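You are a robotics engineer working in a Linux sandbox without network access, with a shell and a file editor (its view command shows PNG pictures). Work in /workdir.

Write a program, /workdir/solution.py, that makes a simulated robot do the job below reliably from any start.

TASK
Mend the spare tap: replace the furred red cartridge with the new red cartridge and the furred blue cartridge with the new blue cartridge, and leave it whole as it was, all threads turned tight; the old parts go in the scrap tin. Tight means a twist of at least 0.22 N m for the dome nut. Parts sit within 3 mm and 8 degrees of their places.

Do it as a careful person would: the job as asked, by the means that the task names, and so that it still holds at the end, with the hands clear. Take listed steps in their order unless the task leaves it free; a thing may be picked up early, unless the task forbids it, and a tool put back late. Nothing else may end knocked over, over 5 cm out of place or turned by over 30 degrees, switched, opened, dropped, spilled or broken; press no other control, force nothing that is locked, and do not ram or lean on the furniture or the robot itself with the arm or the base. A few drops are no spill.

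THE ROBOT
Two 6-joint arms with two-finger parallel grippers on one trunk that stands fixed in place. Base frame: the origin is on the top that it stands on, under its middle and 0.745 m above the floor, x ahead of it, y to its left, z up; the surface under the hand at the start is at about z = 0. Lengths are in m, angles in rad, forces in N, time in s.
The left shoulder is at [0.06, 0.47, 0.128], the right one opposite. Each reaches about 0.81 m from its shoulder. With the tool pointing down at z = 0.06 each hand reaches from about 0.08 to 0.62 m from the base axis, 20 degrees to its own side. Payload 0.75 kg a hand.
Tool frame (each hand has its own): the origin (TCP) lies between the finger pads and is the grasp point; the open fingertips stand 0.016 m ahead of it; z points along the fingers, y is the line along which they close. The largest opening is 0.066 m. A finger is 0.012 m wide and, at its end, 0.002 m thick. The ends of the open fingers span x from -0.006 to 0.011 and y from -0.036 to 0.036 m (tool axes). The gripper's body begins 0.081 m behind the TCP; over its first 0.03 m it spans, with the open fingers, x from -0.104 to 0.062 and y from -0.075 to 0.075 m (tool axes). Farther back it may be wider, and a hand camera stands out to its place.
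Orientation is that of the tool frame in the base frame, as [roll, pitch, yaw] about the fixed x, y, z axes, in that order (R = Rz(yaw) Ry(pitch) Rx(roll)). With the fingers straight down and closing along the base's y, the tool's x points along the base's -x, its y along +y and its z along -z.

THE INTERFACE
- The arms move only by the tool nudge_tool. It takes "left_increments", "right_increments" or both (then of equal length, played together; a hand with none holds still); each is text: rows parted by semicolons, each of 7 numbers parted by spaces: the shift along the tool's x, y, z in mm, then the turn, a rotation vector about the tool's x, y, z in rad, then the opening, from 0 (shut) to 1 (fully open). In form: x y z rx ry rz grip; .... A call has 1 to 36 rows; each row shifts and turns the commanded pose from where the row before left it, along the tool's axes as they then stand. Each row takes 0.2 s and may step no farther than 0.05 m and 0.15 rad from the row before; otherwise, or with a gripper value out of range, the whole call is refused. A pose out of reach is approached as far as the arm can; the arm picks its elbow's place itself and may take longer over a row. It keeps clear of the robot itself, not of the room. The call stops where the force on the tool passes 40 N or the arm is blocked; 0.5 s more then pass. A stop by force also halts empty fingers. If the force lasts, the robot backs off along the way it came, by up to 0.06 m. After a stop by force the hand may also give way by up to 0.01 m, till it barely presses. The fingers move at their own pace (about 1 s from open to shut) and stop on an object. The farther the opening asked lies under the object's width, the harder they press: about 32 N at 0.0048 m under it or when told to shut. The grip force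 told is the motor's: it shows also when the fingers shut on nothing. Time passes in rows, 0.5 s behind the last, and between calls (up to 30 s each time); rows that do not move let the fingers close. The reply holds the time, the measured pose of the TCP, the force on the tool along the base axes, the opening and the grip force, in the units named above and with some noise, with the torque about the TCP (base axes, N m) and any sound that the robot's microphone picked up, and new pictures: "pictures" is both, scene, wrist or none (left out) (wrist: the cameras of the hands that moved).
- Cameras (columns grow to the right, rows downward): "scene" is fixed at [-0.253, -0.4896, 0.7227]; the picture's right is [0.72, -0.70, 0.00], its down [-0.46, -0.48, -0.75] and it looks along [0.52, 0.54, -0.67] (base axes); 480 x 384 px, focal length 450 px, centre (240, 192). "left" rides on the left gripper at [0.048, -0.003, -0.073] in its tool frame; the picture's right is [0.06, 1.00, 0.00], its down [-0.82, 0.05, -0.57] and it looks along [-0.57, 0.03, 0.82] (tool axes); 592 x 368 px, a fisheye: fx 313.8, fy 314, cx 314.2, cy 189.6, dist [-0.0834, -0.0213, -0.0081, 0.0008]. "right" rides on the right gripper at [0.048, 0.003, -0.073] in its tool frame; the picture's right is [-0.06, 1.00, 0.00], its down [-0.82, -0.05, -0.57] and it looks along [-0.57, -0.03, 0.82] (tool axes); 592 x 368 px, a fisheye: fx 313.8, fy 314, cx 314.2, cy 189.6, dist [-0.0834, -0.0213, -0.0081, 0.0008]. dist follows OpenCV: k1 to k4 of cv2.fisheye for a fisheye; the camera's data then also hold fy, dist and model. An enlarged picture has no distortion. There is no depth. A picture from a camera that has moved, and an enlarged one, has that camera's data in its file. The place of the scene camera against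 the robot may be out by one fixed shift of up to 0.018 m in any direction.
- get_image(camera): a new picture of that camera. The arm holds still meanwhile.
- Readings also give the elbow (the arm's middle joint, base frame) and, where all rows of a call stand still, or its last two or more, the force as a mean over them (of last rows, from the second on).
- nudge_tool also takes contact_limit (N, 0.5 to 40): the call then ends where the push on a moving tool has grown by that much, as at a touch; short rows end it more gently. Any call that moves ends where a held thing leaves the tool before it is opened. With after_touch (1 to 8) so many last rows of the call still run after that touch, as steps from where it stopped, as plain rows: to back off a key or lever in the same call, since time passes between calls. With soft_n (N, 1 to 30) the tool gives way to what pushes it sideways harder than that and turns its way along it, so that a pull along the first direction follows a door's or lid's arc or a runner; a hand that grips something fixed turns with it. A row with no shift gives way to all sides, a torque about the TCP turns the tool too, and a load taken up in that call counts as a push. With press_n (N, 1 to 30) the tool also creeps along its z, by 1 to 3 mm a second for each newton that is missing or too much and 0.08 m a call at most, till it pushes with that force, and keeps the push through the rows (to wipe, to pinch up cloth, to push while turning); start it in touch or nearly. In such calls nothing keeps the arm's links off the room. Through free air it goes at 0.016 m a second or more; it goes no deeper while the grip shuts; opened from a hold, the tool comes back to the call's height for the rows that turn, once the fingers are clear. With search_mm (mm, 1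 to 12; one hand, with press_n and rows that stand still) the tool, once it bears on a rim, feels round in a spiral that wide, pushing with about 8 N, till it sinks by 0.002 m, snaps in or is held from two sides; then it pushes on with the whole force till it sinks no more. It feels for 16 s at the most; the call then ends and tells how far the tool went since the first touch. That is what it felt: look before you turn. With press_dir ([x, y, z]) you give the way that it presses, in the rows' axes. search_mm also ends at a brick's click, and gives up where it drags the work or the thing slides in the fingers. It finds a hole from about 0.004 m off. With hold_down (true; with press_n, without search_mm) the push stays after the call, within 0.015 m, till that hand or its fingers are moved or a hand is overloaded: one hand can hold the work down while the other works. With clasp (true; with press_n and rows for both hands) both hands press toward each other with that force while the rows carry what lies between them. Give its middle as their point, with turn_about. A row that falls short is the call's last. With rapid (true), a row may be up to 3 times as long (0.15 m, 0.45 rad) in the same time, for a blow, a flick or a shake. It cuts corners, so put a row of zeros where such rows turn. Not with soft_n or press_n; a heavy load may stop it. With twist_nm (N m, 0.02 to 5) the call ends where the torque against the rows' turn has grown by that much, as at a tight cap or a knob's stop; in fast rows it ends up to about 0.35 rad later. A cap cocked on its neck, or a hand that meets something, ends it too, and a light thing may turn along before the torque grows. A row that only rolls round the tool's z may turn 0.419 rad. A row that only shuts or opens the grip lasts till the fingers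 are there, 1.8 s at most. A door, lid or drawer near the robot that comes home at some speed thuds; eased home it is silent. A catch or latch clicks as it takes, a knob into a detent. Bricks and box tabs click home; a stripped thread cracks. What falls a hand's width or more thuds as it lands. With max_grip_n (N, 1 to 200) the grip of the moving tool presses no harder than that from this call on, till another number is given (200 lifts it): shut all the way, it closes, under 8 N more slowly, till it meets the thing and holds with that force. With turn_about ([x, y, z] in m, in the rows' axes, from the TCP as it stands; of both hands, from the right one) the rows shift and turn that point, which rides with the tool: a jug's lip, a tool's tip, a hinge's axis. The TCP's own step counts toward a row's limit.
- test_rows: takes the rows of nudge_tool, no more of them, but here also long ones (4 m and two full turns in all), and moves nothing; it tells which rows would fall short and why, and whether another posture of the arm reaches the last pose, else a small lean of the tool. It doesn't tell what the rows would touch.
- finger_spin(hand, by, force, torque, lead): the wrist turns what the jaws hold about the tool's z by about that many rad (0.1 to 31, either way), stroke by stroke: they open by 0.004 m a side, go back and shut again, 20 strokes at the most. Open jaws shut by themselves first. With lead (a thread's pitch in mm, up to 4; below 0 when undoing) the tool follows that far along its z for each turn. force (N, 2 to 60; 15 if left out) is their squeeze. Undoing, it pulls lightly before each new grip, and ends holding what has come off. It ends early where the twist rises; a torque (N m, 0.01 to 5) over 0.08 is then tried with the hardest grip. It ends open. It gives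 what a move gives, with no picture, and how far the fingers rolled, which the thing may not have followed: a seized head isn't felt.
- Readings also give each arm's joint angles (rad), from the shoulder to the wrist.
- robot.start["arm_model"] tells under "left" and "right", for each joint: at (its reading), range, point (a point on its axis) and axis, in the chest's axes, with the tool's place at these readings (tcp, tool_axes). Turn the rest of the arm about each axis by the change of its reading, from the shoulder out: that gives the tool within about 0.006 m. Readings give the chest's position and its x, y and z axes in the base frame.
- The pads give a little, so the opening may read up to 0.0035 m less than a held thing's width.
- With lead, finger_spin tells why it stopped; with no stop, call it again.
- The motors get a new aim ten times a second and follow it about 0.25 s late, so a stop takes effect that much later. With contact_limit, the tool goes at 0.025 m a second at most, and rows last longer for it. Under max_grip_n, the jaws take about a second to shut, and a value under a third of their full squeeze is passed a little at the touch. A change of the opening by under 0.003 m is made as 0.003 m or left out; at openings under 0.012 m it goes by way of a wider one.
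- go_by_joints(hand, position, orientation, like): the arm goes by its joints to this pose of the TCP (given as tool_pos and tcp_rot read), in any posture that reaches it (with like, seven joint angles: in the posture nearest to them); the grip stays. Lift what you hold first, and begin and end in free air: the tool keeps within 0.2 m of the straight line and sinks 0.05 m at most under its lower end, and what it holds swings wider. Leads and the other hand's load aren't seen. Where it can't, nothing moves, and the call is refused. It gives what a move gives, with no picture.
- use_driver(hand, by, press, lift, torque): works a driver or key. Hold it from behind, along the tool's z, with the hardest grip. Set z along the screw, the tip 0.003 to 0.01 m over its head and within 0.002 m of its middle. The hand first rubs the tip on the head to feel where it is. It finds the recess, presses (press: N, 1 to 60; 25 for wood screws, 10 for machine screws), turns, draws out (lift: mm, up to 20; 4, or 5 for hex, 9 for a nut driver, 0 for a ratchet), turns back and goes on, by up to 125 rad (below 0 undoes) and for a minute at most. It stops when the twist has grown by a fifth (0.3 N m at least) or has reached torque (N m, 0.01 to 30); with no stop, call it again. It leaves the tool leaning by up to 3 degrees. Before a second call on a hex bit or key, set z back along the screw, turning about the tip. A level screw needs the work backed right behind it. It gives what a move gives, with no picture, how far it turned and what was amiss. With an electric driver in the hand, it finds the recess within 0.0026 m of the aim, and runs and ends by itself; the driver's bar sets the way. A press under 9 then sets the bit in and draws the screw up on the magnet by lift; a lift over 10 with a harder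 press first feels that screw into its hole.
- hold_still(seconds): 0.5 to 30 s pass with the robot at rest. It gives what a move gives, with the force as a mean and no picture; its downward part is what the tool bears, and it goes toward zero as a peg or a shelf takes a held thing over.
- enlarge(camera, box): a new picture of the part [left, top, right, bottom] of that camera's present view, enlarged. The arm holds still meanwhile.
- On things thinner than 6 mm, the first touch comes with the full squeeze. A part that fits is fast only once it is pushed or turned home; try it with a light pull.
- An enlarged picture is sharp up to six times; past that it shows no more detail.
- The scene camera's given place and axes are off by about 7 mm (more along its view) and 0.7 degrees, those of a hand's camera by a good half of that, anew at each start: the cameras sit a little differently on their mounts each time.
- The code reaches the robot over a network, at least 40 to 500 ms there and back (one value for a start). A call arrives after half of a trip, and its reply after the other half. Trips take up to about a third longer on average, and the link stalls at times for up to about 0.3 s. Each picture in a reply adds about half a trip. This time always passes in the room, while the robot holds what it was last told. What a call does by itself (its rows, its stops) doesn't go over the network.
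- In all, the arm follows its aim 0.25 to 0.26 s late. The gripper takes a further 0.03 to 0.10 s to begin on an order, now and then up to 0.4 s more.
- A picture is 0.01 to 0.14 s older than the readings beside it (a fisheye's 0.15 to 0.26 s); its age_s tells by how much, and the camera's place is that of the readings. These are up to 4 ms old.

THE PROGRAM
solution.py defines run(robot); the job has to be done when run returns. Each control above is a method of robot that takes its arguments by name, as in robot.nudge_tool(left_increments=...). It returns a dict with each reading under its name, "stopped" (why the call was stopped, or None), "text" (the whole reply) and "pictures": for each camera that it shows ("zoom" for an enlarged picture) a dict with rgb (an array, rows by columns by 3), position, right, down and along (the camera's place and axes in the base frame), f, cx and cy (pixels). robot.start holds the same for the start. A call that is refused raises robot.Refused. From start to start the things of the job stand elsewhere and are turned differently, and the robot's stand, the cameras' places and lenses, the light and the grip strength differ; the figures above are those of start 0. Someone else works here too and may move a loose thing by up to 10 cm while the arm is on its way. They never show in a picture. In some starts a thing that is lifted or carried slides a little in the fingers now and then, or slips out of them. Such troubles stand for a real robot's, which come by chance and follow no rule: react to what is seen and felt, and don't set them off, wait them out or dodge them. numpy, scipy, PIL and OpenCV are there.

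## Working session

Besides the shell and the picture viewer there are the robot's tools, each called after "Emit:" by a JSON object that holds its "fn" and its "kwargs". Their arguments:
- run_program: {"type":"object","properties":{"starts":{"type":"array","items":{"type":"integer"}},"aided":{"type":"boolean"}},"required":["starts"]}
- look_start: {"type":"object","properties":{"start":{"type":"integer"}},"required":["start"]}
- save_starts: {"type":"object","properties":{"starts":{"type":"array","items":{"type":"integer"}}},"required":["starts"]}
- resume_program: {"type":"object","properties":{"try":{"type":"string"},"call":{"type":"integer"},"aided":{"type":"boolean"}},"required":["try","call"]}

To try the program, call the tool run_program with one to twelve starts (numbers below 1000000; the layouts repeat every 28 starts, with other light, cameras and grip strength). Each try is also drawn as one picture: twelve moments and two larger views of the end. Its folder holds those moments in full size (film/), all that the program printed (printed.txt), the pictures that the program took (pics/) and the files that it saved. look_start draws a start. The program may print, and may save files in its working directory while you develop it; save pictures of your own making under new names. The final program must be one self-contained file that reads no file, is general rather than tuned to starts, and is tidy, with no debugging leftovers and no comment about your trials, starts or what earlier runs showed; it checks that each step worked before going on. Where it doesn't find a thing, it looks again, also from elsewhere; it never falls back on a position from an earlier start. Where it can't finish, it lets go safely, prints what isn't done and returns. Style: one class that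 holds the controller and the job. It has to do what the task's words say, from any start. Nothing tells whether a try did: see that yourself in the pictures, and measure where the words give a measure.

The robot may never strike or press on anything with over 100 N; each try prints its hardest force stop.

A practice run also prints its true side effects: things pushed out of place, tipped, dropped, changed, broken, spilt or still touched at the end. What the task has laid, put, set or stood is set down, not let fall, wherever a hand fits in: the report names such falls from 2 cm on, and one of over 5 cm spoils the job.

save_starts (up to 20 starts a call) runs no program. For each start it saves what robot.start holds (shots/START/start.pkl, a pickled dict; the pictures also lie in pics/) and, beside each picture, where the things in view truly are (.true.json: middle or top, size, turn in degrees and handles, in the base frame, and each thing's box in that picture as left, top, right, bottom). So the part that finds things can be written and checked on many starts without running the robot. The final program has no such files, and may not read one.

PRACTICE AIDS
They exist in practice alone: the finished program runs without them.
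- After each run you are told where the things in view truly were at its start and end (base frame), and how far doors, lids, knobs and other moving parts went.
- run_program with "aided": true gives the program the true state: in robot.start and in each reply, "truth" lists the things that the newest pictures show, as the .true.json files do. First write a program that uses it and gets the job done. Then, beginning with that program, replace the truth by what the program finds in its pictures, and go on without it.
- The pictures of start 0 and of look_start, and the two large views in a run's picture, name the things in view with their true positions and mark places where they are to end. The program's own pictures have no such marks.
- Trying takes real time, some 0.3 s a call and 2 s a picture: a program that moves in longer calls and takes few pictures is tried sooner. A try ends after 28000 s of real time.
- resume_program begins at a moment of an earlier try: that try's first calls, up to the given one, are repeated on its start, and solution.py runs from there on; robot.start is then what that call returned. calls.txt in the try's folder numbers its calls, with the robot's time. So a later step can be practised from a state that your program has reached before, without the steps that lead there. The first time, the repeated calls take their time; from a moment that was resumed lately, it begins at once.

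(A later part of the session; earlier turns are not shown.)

View /workdir/tmp/m.png

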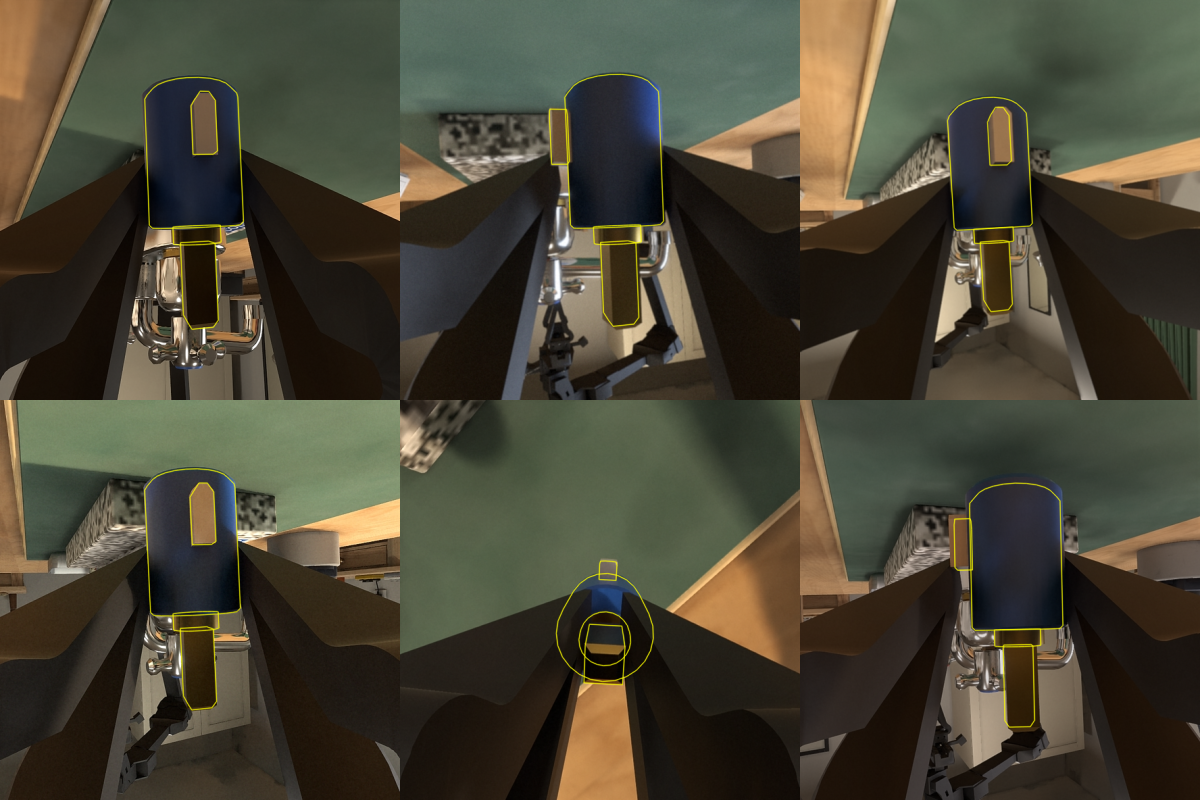

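```bash
cd /workdir && wc -l src/*.py && cat src/00_head.py src/10_motion.py
```

```text
  251 src/00_head.py
  281 src/10_motion.py
   91 src/15_plan.py
  169 src/20_calib.py
   90 src/25_survey.py
  271 src/30_parts.py
  167 src/40_handling.py
  258 src/50_job.py
    4 src/90_run.py
 1582 total
"""Mend the spare tap: swap both furred cartridges for new ones and put the tap together again.

All places are in the tap's frame: its origin lies on the table midway between the two valves,
x points away from the spout's mouth, y towards the hot valve and z up.
"""
from itertools import islice, product
from types import SimpleNamespace

import cv2
import numpy as np
from scipy.ndimage import gaussian_filter1d, map_coordinates
from scipy.optimize import least_squares
from scipy.spatial.transform import Rotation

# The robot.
JOINTS = [0, 1, 3, 4, 5, 6]
FULL_GAP = 0.066
# How far each of an arm's errors (see make_arm) may be expected to lie from its first guess.
ERROR_SPREAD = np.array([0.01] * 3 + [0.04] * 3 + [0.005] * 3 + [0.008] * 3 + [0.02, 0.02, 0.004, 0.05])
# Corners of a finger's outline in the tool frame, y counted outwards from its pad.
FINGER = np.array([[0.0135, 0.0148, -0.0100], [0.00965, 0.0, 0.0155],
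                   [-0.0005, -0.0002, 0.0155], [-0.0179, 0.0047, -0.0300]])

# Where the shut fingers end.
FINGERTIP = np.array([0.0046, 0.0, 0.0155])
# How stiffly the joints follow their aim, in N m per rad.
STIFFNESS = np.array([220, 220, 220, 40, 40, 20])

# The tap, the slab under it and the green of the board under that.
BOARD_Z, SLAB_Z = 0.009, 0.0365
SLAB = (-0.060, 0.060, -0.135, 0.135)
BOARD = (-0.1662, 0.1058, -0.296, 0.296)
VALVE_Y, BOSS_Z, SPINDLE_Z = 0.09, 0.078, 0.125
CAP_Z, CAP_RADIUS = 0.139, 0.0099
# Half the scrap tin's length and width, the heights of its floor and rim, and the leaflet's lean and half width.
TIN, TIN_FLOOR, TIN_RIM = (0.075, 0.055), 0.013, 0.033
LEAFLET_LEAN, LEAFLET_HALF = 0.62, 0.21
UP = np.array([0.0, 0.0, 1.0])

# The agreement between a picture and a part's shape from which the part counts as seen.
PLAINLY_SEEN = 0.25
# The wrist's torque reading (N m) at which a dome nut is tight, with the wrist's own friction allowed for.
TIGHT = 0.45
# The nut's pitch, and by how many degrees one stroke of the wrist turns it.
PITCH, STROKE = 0.0015, 300
# How far from its foot a lying cartridge is gripped, and what the fingers then read.
BODY_GRIP, BODY_WIDTH = 0.032, 0.0238
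ATTEMPTS = 5


class Trouble(Exception):
    """A step has failed."""


def turn(vector):
    return Rotation.from_rotvec(vector).as_matrix()


def turn_of(matrix):
    return Rotation.from_matrix(matrix).as_rotvec()


def unit(vector):
    vector = np.asarray(vector, float)
    return vector / (np.linalg.norm(vector, axis=-1, keepdims=True) + 1e-12)


def wrap(angle, period=360.0):
    return (angle + period / 2) % period - period / 2


def heading(vector):
    return np.degrees(np.arctan2(vector[1], vector[0]))


def upright(yaw):
    return turn(np.radians(yaw) * UP)


def downward(yaw, lean=0.0):
    """The tool pointing down, its camera looking along `yaw`; `lean` swings the tips that way."""
    return upright(yaw) @ turn([0, np.radians(180 - lean), 0])


def lattice(*axes):
    return np.array(list(product(*axes)), float)


def block(middle, half, rounding=0.0, axes=np.eye(3)):
    """An obstacle: a box grown all round by `rounding`."""
    return np.asarray(middle, float), axes, np.asarray(half, float), rounding


# Slab, deck, the spout's column, tube and mouth, and the valves.
TAP = [block((0, 0, 0), (SLAB[1], SLAB[3], SLAB_Z)), block((0, 0, 0), (0, VALVE_Y, 0.036), 0.027),
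       block((0, 0, 0), (0, 0, 0.13), 0.02), block((-0.065, 0, 0.138), (0.065, 0, 0), 0.013),
       block((-0.13, 0, 0.12), (0, 0, 0.02), 0.013),
       *[block((0, y, 0.09), (0.012, 0.012, 0.033), 0.017) for y in (VALVE_Y, -VALVE_Y)]]
WORK_BOARD, TABLE = block((-0.03, 0, 0), (0.14, 0.3, BOARD_Z)), block((0, 0, -1), (3, 3, 1))


def hand_outline(gap):
    """Points all over the hand in the tool frame, and the room that each of them can do without."""
    finger = np.vstack([lattice(x, (gap / 2, gap / 2 + y), [z]) for x, y, z in (
        ((-0.001, 0.010), 0.003, 0.0155), ((-0.005, 0.012), 0.009, 0.003), ((-0.010, 0.014), 0.016, -0.010),
        ((-0.016, 0.018), 0.025, -0.023), ((-0.022, 0.022), 0.034, -0.036), ((-0.035, 0, 0.03), 0.036, -0.055))])
    points = np.vstack([finger, finger * [1, -1, 1],
                        lattice((-0.035, 0, 0.035), np.linspace(-0.075, 0.075, 7), (-0.081, -0.111)),
                        lattice((0.045, 0.062), (-0.012, 0.012), (-0.078, -0.095)),
                        lattice((-0.07, -0.108), (-0.025, 0, 0.025), (-0.1, -0.125, -0.15)),
                        lattice((-0.035, 0.035), (-0.035, 0.035), (-0.15, -0.19, -0.23))])
    return points, np.clip(0.005 + 0.2 * points[:, 2], 0, 0.0065)


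def rings(*sizes):
    """Points on circles about the z axis, each given by its radius and height."""
    angles = np.linspace(0, 2 * np.pi, 24, endpoint=False)
    return np.array([(radius * np.cos(a), radius * np.sin(a), height) for radius, height in sizes for a in angles])


def make_shape(pieces, **measures):
    """A part made of convex pieces, each with a look, its points and a plane that parts it from the first."""
    looks, points, planes = zip(*pieces)
    ends = np.cumsum([0] + [len(p) for p in points])
    points = np.vstack(points)
    low, high = points.min(0), points.max(0)
    return SimpleNamespace(looks=looks, points=points, spans=[slice(a, b) for a, b in zip(ends, ends[1:])],
                           planes=np.array(planes, float), middle=(low + high) / 2, half=(high - low) / 2,
                           cage=lattice(*zip(low[:2], high[:2]), np.linspace(low[2], high[2], 6)), **measures)


# A part's origin is the middle of its foot, and a cartridge's lug points along its x. It is told from afar
# by its mark (look, height, radius), and taken at the height `grip` with the fingers `opening` apart, which
# then read `width`. On the tap its foot lies at the height `seat`.
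CARTRIDGE = make_shape(
    [("colour", rings((0.0107, 0), (0.0124, 0.002), (0.0124, 0.035), (0.0116, 0.0358)), (0, 0, 0, 0)),
     ("lug", np.vstack([lattice((0.0122, 0.0164), (-0.0024, 0.0024), (0.0074, 0.0188)),
                        lattice((0.0122, 0.0164), (-0.001, 0.001), [0.0054])]), (1, 0, 0, -0.0122)),
     ("brass", rings((0.0063, 0.0358), (0.0063, 0.0402)), (0, 0, 1, -0.036)),
     ("brass", np.vstack([lattice((-0.0039, 0.0039), (-0.0039, 0.0039), (0.0402, 0.0597)),
                          lattice((-0.0028, 0.0028), (-0.0028, 0.0028), [0.0617])]), (0, 0, 1, -0.036))],
    mark=("colour", 0.018, 0.014), grip=0.0592, opening=0.046, width=0.0068, seat=0.063)
HEAD = make_shape(
    [("mirror", rings((0.011, 0), (0.012, 0.03)), (0, 0, 0, 0)),
     *[("metal", lattice((0.012, 0.027), (-0.004, 0.004), (0.02, 0.023)) @ upright(yaw).T,
        (*upright(yaw)[:, 0], -0.012)) for yaw in (0, 90, 180, 270)],
     ("colour", rings((CAP_RADIUS, 0.032)), (0, 0, 1, -0.03))],
    mark=("colour", 0.032, 0.01), grip=0.0195, opening=FULL_GAP, width=0.0533, seat=0.107)
NUT = make_shape(
    [("mirror", rings((0.023, 0), (0.023, 0.022)), (0, 0, 0, 0)),
     ("metal", rings((0.0205, 0.025), (0.017, 0.031), (0.011, 0.0345)), (0, 0, 1, -0.022)),
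     ("hole", rings((0.008, 0.035)), (0, 0, 1, -0.035))],
    mark=("metal", 0.03, 0.018), grip=0.0185, opening=0.059, width=0.0461, seat=0.069)


def compose(first, second):
    """The pose that lies at `second` in the frame of `first`; a pose is a place and axes."""
    return first[0] + (first[1] @ second[0][..., None])[..., 0], first[1] @ second[1]


def invert(pose):
    back = np.swapaxes(pose[1], -1, -2)
    return -(back @ pose[0][..., None])[..., 0], back


def raised(pose, height):
    return pose[0] + height * UP, pose[1]


def tipped(axes, tilt):
    """Axes swung the shortest way until their z is `tilt` degrees off the vertical."""
    swing = np.radians(tilt) - np.arccos(np.clip(axes[2, 2], -1, 1))
    return turn(swing * unit(np.cross(UP, axes[:, 2]))) @ axes


def stands(pose):
    return pose[1][2, 2] > np.cos(np.radians(12))


def ramp(value, low, high):
    """Rises from -1 at `low` to 1 at `high`."""
    return np.clip(2 * (value - low) / (high - low) - 1, -1, 1)


def climb(score, spread, rounds, crowd=36):
    """The offsets from zero that score best, by a search whose random tries follow the better ones."""
    random, size = np.random.default_rng(0), len(spread)
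    mean, scatter = np.zeros(size), np.eye(size)
    for _ in range(rounds):
        tries = mean + random.standard_normal((crowd, size)) @ np.linalg.cholesky(scatter).T
        tries[0] = mean
        scores = score(tries * spread)
        better = tries[np.argsort(-scores)[:crowd // 4]] - mean
        scatter = 0.55 * scatter + 0.45 * better.T @ better / len(better) + 1e-9 * np.eye(size)
        mean = mean + better.mean(0)
    return tries[scores.argmax()] * spread, scores.max()


def project(lens, points):
    """Pixels of points given in a camera's own axes."""
    x, y, z = np.moveaxis(points, -1, 0)
    if "dist" in lens:
        off_axis = np.hypot(x, y) + 1e-12
        angle = np.arctan2(off_axis, z)
        scale = angle * np.polyval([*lens["dist"][::-1], 1], np.minimum(angle, 1.3) ** 2) / off_axis
    else:
        scale = 1 / np.maximum(z, 1e-4)
    return np.stack([lens["f"] * scale * x + lens["cx"],
                     lens.get("fy", lens["f"]) * scale * y + lens["cy"]], -1)


def sight_lines(lens, pixels):
    """Directions of pixels in a camera's own axes."""
    pixels = np.asarray(pixels, float)
    x = (pixels[..., 0] - lens["cx"]) / lens["f"]
    y = (pixels[..., 1] - lens["cy"]) / lens.get("fy", lens["f"])
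    if "dist" not in lens:
        return unit(np.stack([x, y, np.ones_like(x)], -1))
    radius = np.hypot(x, y) + 1e-12
    table = np.linspace(0, 1.3, 400)
    angle = np.interp(radius, table * np.polyval([*lens["dist"][::-1], 1], table ** 2), table)
    return np.stack([np.sin(angle) * x / radius, np.sin(angle) * y / radius, np.cos(angle)], -1)


def sample(image, pixels, order=1):
    return map_coordinates(image, [pixels[..., 1], pixels[..., 0]], order=order, cval=0)


def find_edges(image, usable, pixels, normals, reach):
    """Where `image` rises most steeply along each normal: the places and the steepness."""
    steps = np.arange(-reach - 4, reach + 4.01, 0.5)
    line = pixels[:, None] + steps[None, :, None] * normals[:, None]
    along = (normals[:, ::-1] * [1.5, -1.5])[:, None]
    profile = sum(sample(image, line + k * along) for k in (-1, 0, 1)) / 3
    slope = 2 * gaussian_filter1d(profile, 2.4, axis=1, order=1)
    slope[sample(usable, line, 0) == 0] = 0
    slope[:, :8] = slope[:, -8:] = 0
    rows, best = np.arange(len(pixels)), np.clip(slope.argmax(1), 1, len(steps) - 2)
    before, peak, after = slope[rows, best - 1], slope[rows, best], slope[rows, best + 1]
    offset = steps[best] + 0.25 * np.clip((before - after) / (before - 2 * peak + after - 1e-9), -2, 2)
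    return pixels + offset[:, None] * normals, np.where((before > 0) & (after > 0), peak, 0)


def edge_normals(to_pixels, points, tangents, outwards):
    """Pixels of points on an edge, and the edge's normals there that point to the `outwards` side."""
    pixels = to_pixels(points)
    normals = unit(to_pixels(points + 1e-4 * tangents) - pixels)[:, ::-1] * [-1, 1]
    side = ((to_pixels(points + 1e-4 * outwards) - pixels) * normals).sum(1)
    return pixels, normals * np.sign(side)[:, None]


class TapMender:
    """Controls both arms, finds the things with the hand cameras and does the job."""

    def __init__(self, robot):
        self.robot = robot
        self.left, self.right = self.arms = [self.make_arm("left", 1), self.make_arm("right", -1)]
        self.parts, self.furniture, self.snapped, self.attempt = [], {}, False, 0
        self.read(robot.start)

    # ------------------------------------------------------------------ kinematics

    def make_arm(self, name, side):
        start = self.robot.start
        model, picture = start["arm_model"][name], start["pictures"][name]
        chest, axes = np.array(start["chest position"]), np.array(start["chest axes"])
        tool = Rotation.from_euler("xyz", start[name + "_tcp_rot"]).as_matrix()
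        shoulder, elbow, wrist = np.array(model["point"])[[1, 3, 5]]
        # One arm counts its rolling joints the other way round.
        sense = np.sign(model["axis"][0][2]) ** np.array([1, 0, 0, 1, 0, 1])
        return SimpleNamespace(
            name=name, side=side, colour="red" if side > 0 else "blue", grip=1.0, load=None, width=0.0, aside=False,
            span=np.linalg.norm(elbow - shoulder) + np.linalg.norm(wrist - elbow),
            hand_length=np.linalg.norm(model["tcp"] - wrist),
            sense=sense, at=np.array(model["at"])[JOINTS] * sense, limits=np.array(model["range"])[JOINTS],
            points=np.array(model["point"])[JOINTS] @ axes + chest,
            axes=unit(np.array(model["axis"])[JOINTS] @ axes) * sense[:, None],
            tcp=np.array(model["tcp"]) @ axes + chest,
            tool=turn(turn_of((np.array(model["tool_axes"]) @ axes).T)),
            camera_place=tool.T @ (picture["position"] - np.array(start[name + "_tool_pos"])),
            camera_axes=tool.T @ self.picture_axes(picture), lens=picture,
            # Joint offsets (6), shift and turn of the camera (3 + 3), the tap's origin and yaw (3 + 1).
            errors=np.zeros(16), expected=np.zeros(16), views=[], white=None,
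            # Half of each joint's dead band, and where the command stands within it.
            play=np.radians([0.22, 0.8, 0.33, 0.22, 0.35, 0.35]), slack=np.zeros(6))

    @staticmethod
    def picture_axes(picture):
        return turn(turn_of(np.c_[picture["right"], picture["down"], picture["along"]]))

    @staticmethod
    def forward(arm, joints):
        """The tool's place, axes and Jacobian in the base frame."""
        rotation, shift, axes, points = np.eye(3), np.zeros(3), [], []
        for axis, point, step in zip(arm.axes, arm.points, turn(arm.axes * (joints - arm.at)[:, None])):
            axes.append(rotation @ axis)
            points.append(rotation @ point + shift)
            shift = shift + rotation @ (point - step @ point)
            rotation = rotation @ step
        place = rotation @ arm.tcp + shift
        return place, rotation @ arm.tool, np.c_[np.cross(axes, place - np.array(points)), axes].T

    def inverse(self, arm, place, axes, joints):
        """The joints next to the given ones that reach a pose in the base frame, or None."""
        for _ in range(40):
            now, now_axes, jacobian = self.forward(arm, joints)
            error = np.r_[place - now, turn_of(axes @ now_axes.T)]
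            if np.abs(error).max() < 1e-5:
                return joints
            step = np.linalg.solve(jacobian.T @ jacobian + 1e-6 * np.eye(6), jacobian.T @ error)
            joints = joints + step / max(1, np.abs(step).max() / 0.4)
        return None

    def pose(self, arm, joints=None, errors=None):
        """The tool's true place and axes in the tap's frame."""
        errors = arm.errors if errors is None else errors
        place, axes, _ = self.forward(arm, (arm.joints if joints is None else joints) + errors[:6])
        back = turn(-errors[15] * UP)
        return back @ (place - errors[12:15]), back @ axes

    @staticmethod
    def in_tap_frame(arm, point):
        return (point - arm.errors[12:15]) @ turn(arm.errors[15] * UP)

    def stretch(self, arm, place, axes):
        """The share of the arm's full length that poses call for."""
        wrist = place - arm.hand_length * axes[..., 2]
        return np.linalg.norm(wrist - self.in_tap_frame(arm, arm.points[1]), axis=-1) / arm.span

    def within_reach(self, arm, place, axes):
        """A pose, its tips swung outwards as far as the arm needs to reach the place."""
        place = np.asarray(place, float)
        hinge = unit(np.cross(place - self.in_tap_frame(arm, arm.points[1]), UP))
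        for lean in np.radians(np.arange(0, 60, 3)):
            leaned = turn(lean * hinge) @ axes
            if self.stretch(arm, place, leaned) < 0.98:
                break
        return place, leaned

    def solve(self, arm, place, axes, near=None):
        """The joint readings at which the tool has a pose in the tap's frame, or None."""
        if self.stretch(arm, place, axes) > 1:
            return None
        out = turn(arm.errors[15] * UP)
        place, axes = out @ place + arm.errors[12:15], out @ axes
        if near is None:
            waist = arm.at[0] + np.radians(heading(place - arm.points[0]) - heading(arm.tcp - arm.points[0]))
            near = np.array([waist, 0, 1.2, 0, 1.5, waist - np.radians(heading(-axes[:, 0]))])
        joints = self.inverse(arm, place, axes, near + arm.errors[:6])
        if joints is None:
            return None
        joints = joints - arm.errors[:6]
        joints[5] = wrap(joints[5], 2 * np.pi)
        return joints if self.leeway(arm, joints) > 0.03 else None

    @staticmethod
    def leeway(arm, joints):
        """How far the joints are from the ends of their ranges."""
        return np.minimum(joints - arm.limits[:, 0], arm.limits[:, 1] - joints).min()

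    def mount(self, arm, errors=None):
        """The camera's true place and axes in the tool frame."""
        errors = arm.errors if errors is None else errors
        return arm.camera_place + errors[6:9], turn(errors[9:12]) @ arm.camera_axes

    # ------------------------------------------------------------------ motion

    def read(self, reply):
        self.snapped |= "snap" in str(reply.get("heard"))
        for arm in self.arms:
            name = arm.name
            if name + "_tool_pos" not in reply:
                continue
            coarse = np.array(reply[name + "_joint angles"])[JOINTS] * arm.sense
            axes = Rotation.from_euler("xyz", reply[name + "_tcp_rot"]).as_matrix()
            fine = self.inverse(arm, np.array(reply[name + "_tool_pos"]), axes, coarse)
            arm.joints = coarse if fine is None or np.abs(fine - coarse).max() > 0.02 else fine
            arm.gap, arm.squeeze = reply[name + "_finger_gap"], reply[name + "_grasp_force"]
            arm.force, arm.moment = np.array(reply[name + "_force"]), np.array(reply[name + "_moment"])
        return reply

    def send(self, arm, rows, **options):
        """Plays rows of shift (m) and turn; returns why the arm was stopped, or None."""
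        for first in range(0, len(rows), 36):
            text = ";".join(" ".join(f"{v:.5f}" for v in (*np.multiply(row[:3], 1000), *row[3:], arm.grip))
                            for row in rows[first:first + 36])
            reply = self.read(self.robot.nudge_tool(**{arm.name + "_increments": text}, **options))
            if reply["stopped"]:
                arm.slack = np.zeros(6)
                return reply["stopped"]
        return None

    def follow(self, arm, path, rest=0, dead=0.0, slow=1, touching=False, **options):
        """Leads the joints along a path, taking up each one's dead band wherever it reverses."""
        before, slack = arm.joints, np.clip(arm.slack, -arm.play, arm.play)
        commands, last = [before + arm.slack], before
        for joints in path:
            moving = np.abs(joints - last) > np.maximum(dead, 1e-4)
            slack = np.where(moving, np.sign(joints - last) * arm.play, slack)
            last = np.where(moving, joints, last)
            commands.append(last + slack)
        rows = []
        for start, end in zip(commands, commands[1:]):
            place, axes, _ = self.forward(arm, start)
            next_place, next_axes, _ = self.forward(arm, end)
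            shift, spin = axes.T @ (next_place - place), turn_of(axes.T @ next_axes)
            parts = int(max(np.linalg.norm(shift) / 0.048, np.linalg.norm(spin) / 0.148)) + slow
            rows += [np.r_[turn(spin * i / parts).T @ shift, spin] / parts for i in range(parts)]
        arm.aside = False
        stopped = self.send(arm, rows + [np.zeros(6)] * rest, **options)
        if not stopped:
            arm.slack = commands[-1] - arm.joints
            if not touching:
                far = np.abs(arm.joints - before) > 3 * arm.play
                arm.slack = np.where(far, slack, np.clip(arm.slack, -arm.play, arm.play))
        return stopped

    def push(self, arm, place, axes, force, slow=4):
        """Aims so far beyond a pose that the soft joints, held there, push upwards with a force."""
        goal = self.solve(arm, place, axes, arm.joints)
        if goal is None:
            raise Trouble(f"the {arm.name} arm cannot reach {np.round(place, 3)}")
        levers = self.forward(arm, goal + arm.errors[:6])[2][2]
        return self.follow(arm, [goal + force * levers / STIFFNESS], rest=1, dead=np.radians(0.03), slow=slow,
                           touching=True)

    def ease(self, arm):
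        """Takes a push off without moving."""
        self.follow(arm, [arm.joints], slow=2)

    def drive(self, arm, place, axes, limit, stride=0.003):
        """Works the hand straight up or down to a pose, with no more force than it needs, and eases off.

        Returns by how much it stayed short of the pose when the force reached its limit.
        """
        height = self.pose(arm)[0][2]
        way, force = np.sign(place[2] - height), 0.0
        while way * (place[2] - height) > 0.0003 and force <= limit:
            before, step = height, min(stride, abs(place[2] - height))
            stopped = self.push(arm, np.r_[place[:2], height + way * step], axes, way * force)
            height = way * max(way * self.pose(arm)[0][2], way * before)
            if stopped:
                break
            if way * (height - before) < step / 3:
                force += 2 + force // 8
            elif way * (height - before) > 1.2 * step:
                force = max(force - 2, 0)
        self.ease(arm)
        return way * (place[2] - height)

    @staticmethod
    def check(arm, stopped):
        if stopped:
            raise Trouble(f"the {arm.name} arm {stopped}")

    def line(self, arm, start, place, axes, step):
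        """Joint readings along the straight line to a pose; the wrist rolls the way it has room."""
        goal = self.solve(arm, place, axes)
        if goal is None:
            return None
        first, first_axes = self.pose(arm, start)
        spin = turn_of(first_axes.T @ self.pose(arm, np.r_[goal[:5], start[5]])[1])
        roll = goal[5] - start[5]
        count = int(max(np.linalg.norm(place - first) / step,
                        (np.linalg.norm(spin) + abs(roll)) / 0.135)) + 1
        path, joints = [], start
        for share in np.arange(1, count + 1) / count:
            joints = self.solve(arm, first + (place - first) * share, first_axes @ turn(spin * share), joints)
            if joints is None:
                joints = start + (goal - start) * share
            path.append(np.r_[joints[:5], start[5] + roll * share])
        return path

    def route(self, arm, start, poses, step=0.03):
        """Joint readings along straight lines through poses, each a place and axes, or None."""
        path = []
        for place, axes in poses:
            part = self.line(arm, path[-1] if path else start, np.asarray(place, float), axes, step)
            if part is None:
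                return None
            path += part
        return path

    def move(self, arm, *poses, step=0.03):
        """Moves through poses in free air."""
        path = self.route(arm, arm.joints, poses, step)
        if path is None:
            raise Trouble(f"the {arm.name} arm cannot reach {np.round(poses[-1][0], 3)}")
        self.check(arm, self.follow(arm, path))

    def settle(self, arm, place, axes, within=0.0006, point=(0, 0, 0), tries=10):
        """Corrects the pose until a point of the tool is within reach of its aim; returns the miss."""
        aim = place + axes @ point
        for attempt in range(tries + 1):
            now, now_axes = self.pose(arm)
            error, twist = aim - now - now_axes @ point, turn_of(axes @ now_axes.T)
            miss = np.linalg.norm(error * [1, 1, 0.3])
            level = np.linalg.norm(twist) < np.radians(0.8)
            if (level and miss < within * (1 + attempt / tries)) or attempt == tries:
                return miss
            goal = self.solve(arm, place, axes, arm.joints)
            if goal is None:
                raise Trouble(f"the {arm.name} arm cannot reach {np.round(place, 3)}")
            if level:
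                # The wrist sticks and slips, so the three big joints take up what it leaves.
                goal = arm.joints.copy()
                reached = lambda q: (lambda p, r: p + r @ point)(*self.pose(arm, q))
                slopes = np.array([reached(goal + 1e-4 * e) - reached(goal) for e in np.eye(6)[:3]]).T / 1e-4
                goal[:3] += np.linalg.solve(slopes, error)
            path = [arm.joints + (goal - arm.joints) * k for k in (0.5, 0.85, 1.0)]
            self.follow(arm, path, rest=1, dead=np.radians(0.006))

    def measure_play(self, arm):
        """Swings every joint to and fro to learn its dead band."""
        middle, swing = arm.joints, np.radians([1.5, 2.5, 1.5, 1.5, 1.5, 1.5]) * [1, 1, 1, 1, 1, -1]
        guess, ends = arm.play.copy(), []
        for way in (1, -1, 1, -1, 1):
            start, command = arm.joints, arm.joints + arm.slack
            goal = middle + way * swing
            self.follow(arm, [start + (goal - start) * k for k in (0.3, 0.6, 0.8, 0.92, 1.0)], rest=1)
            ends.append(way * (goal + way * guess - command - (arm.joints - start)) / 2)
        arm.play = np.clip(np.mean(ends[1:], 0), 0.3 * guess, 3 * guess)
        arm.slack = np.sign(swing) * arm.play

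    def jaws(self, arm, gap, force=200):
        """Opens the fingers to a gap, or shuts them (gap 0) with a force."""
        arm.grip = min(gap / FULL_GAP, 1.0)
        self.send(arm, [np.zeros(6)], max_grip_n=force)

    def rest(self, seconds=0.5):
        self.read(self.robot.hold_still(seconds=seconds))
```

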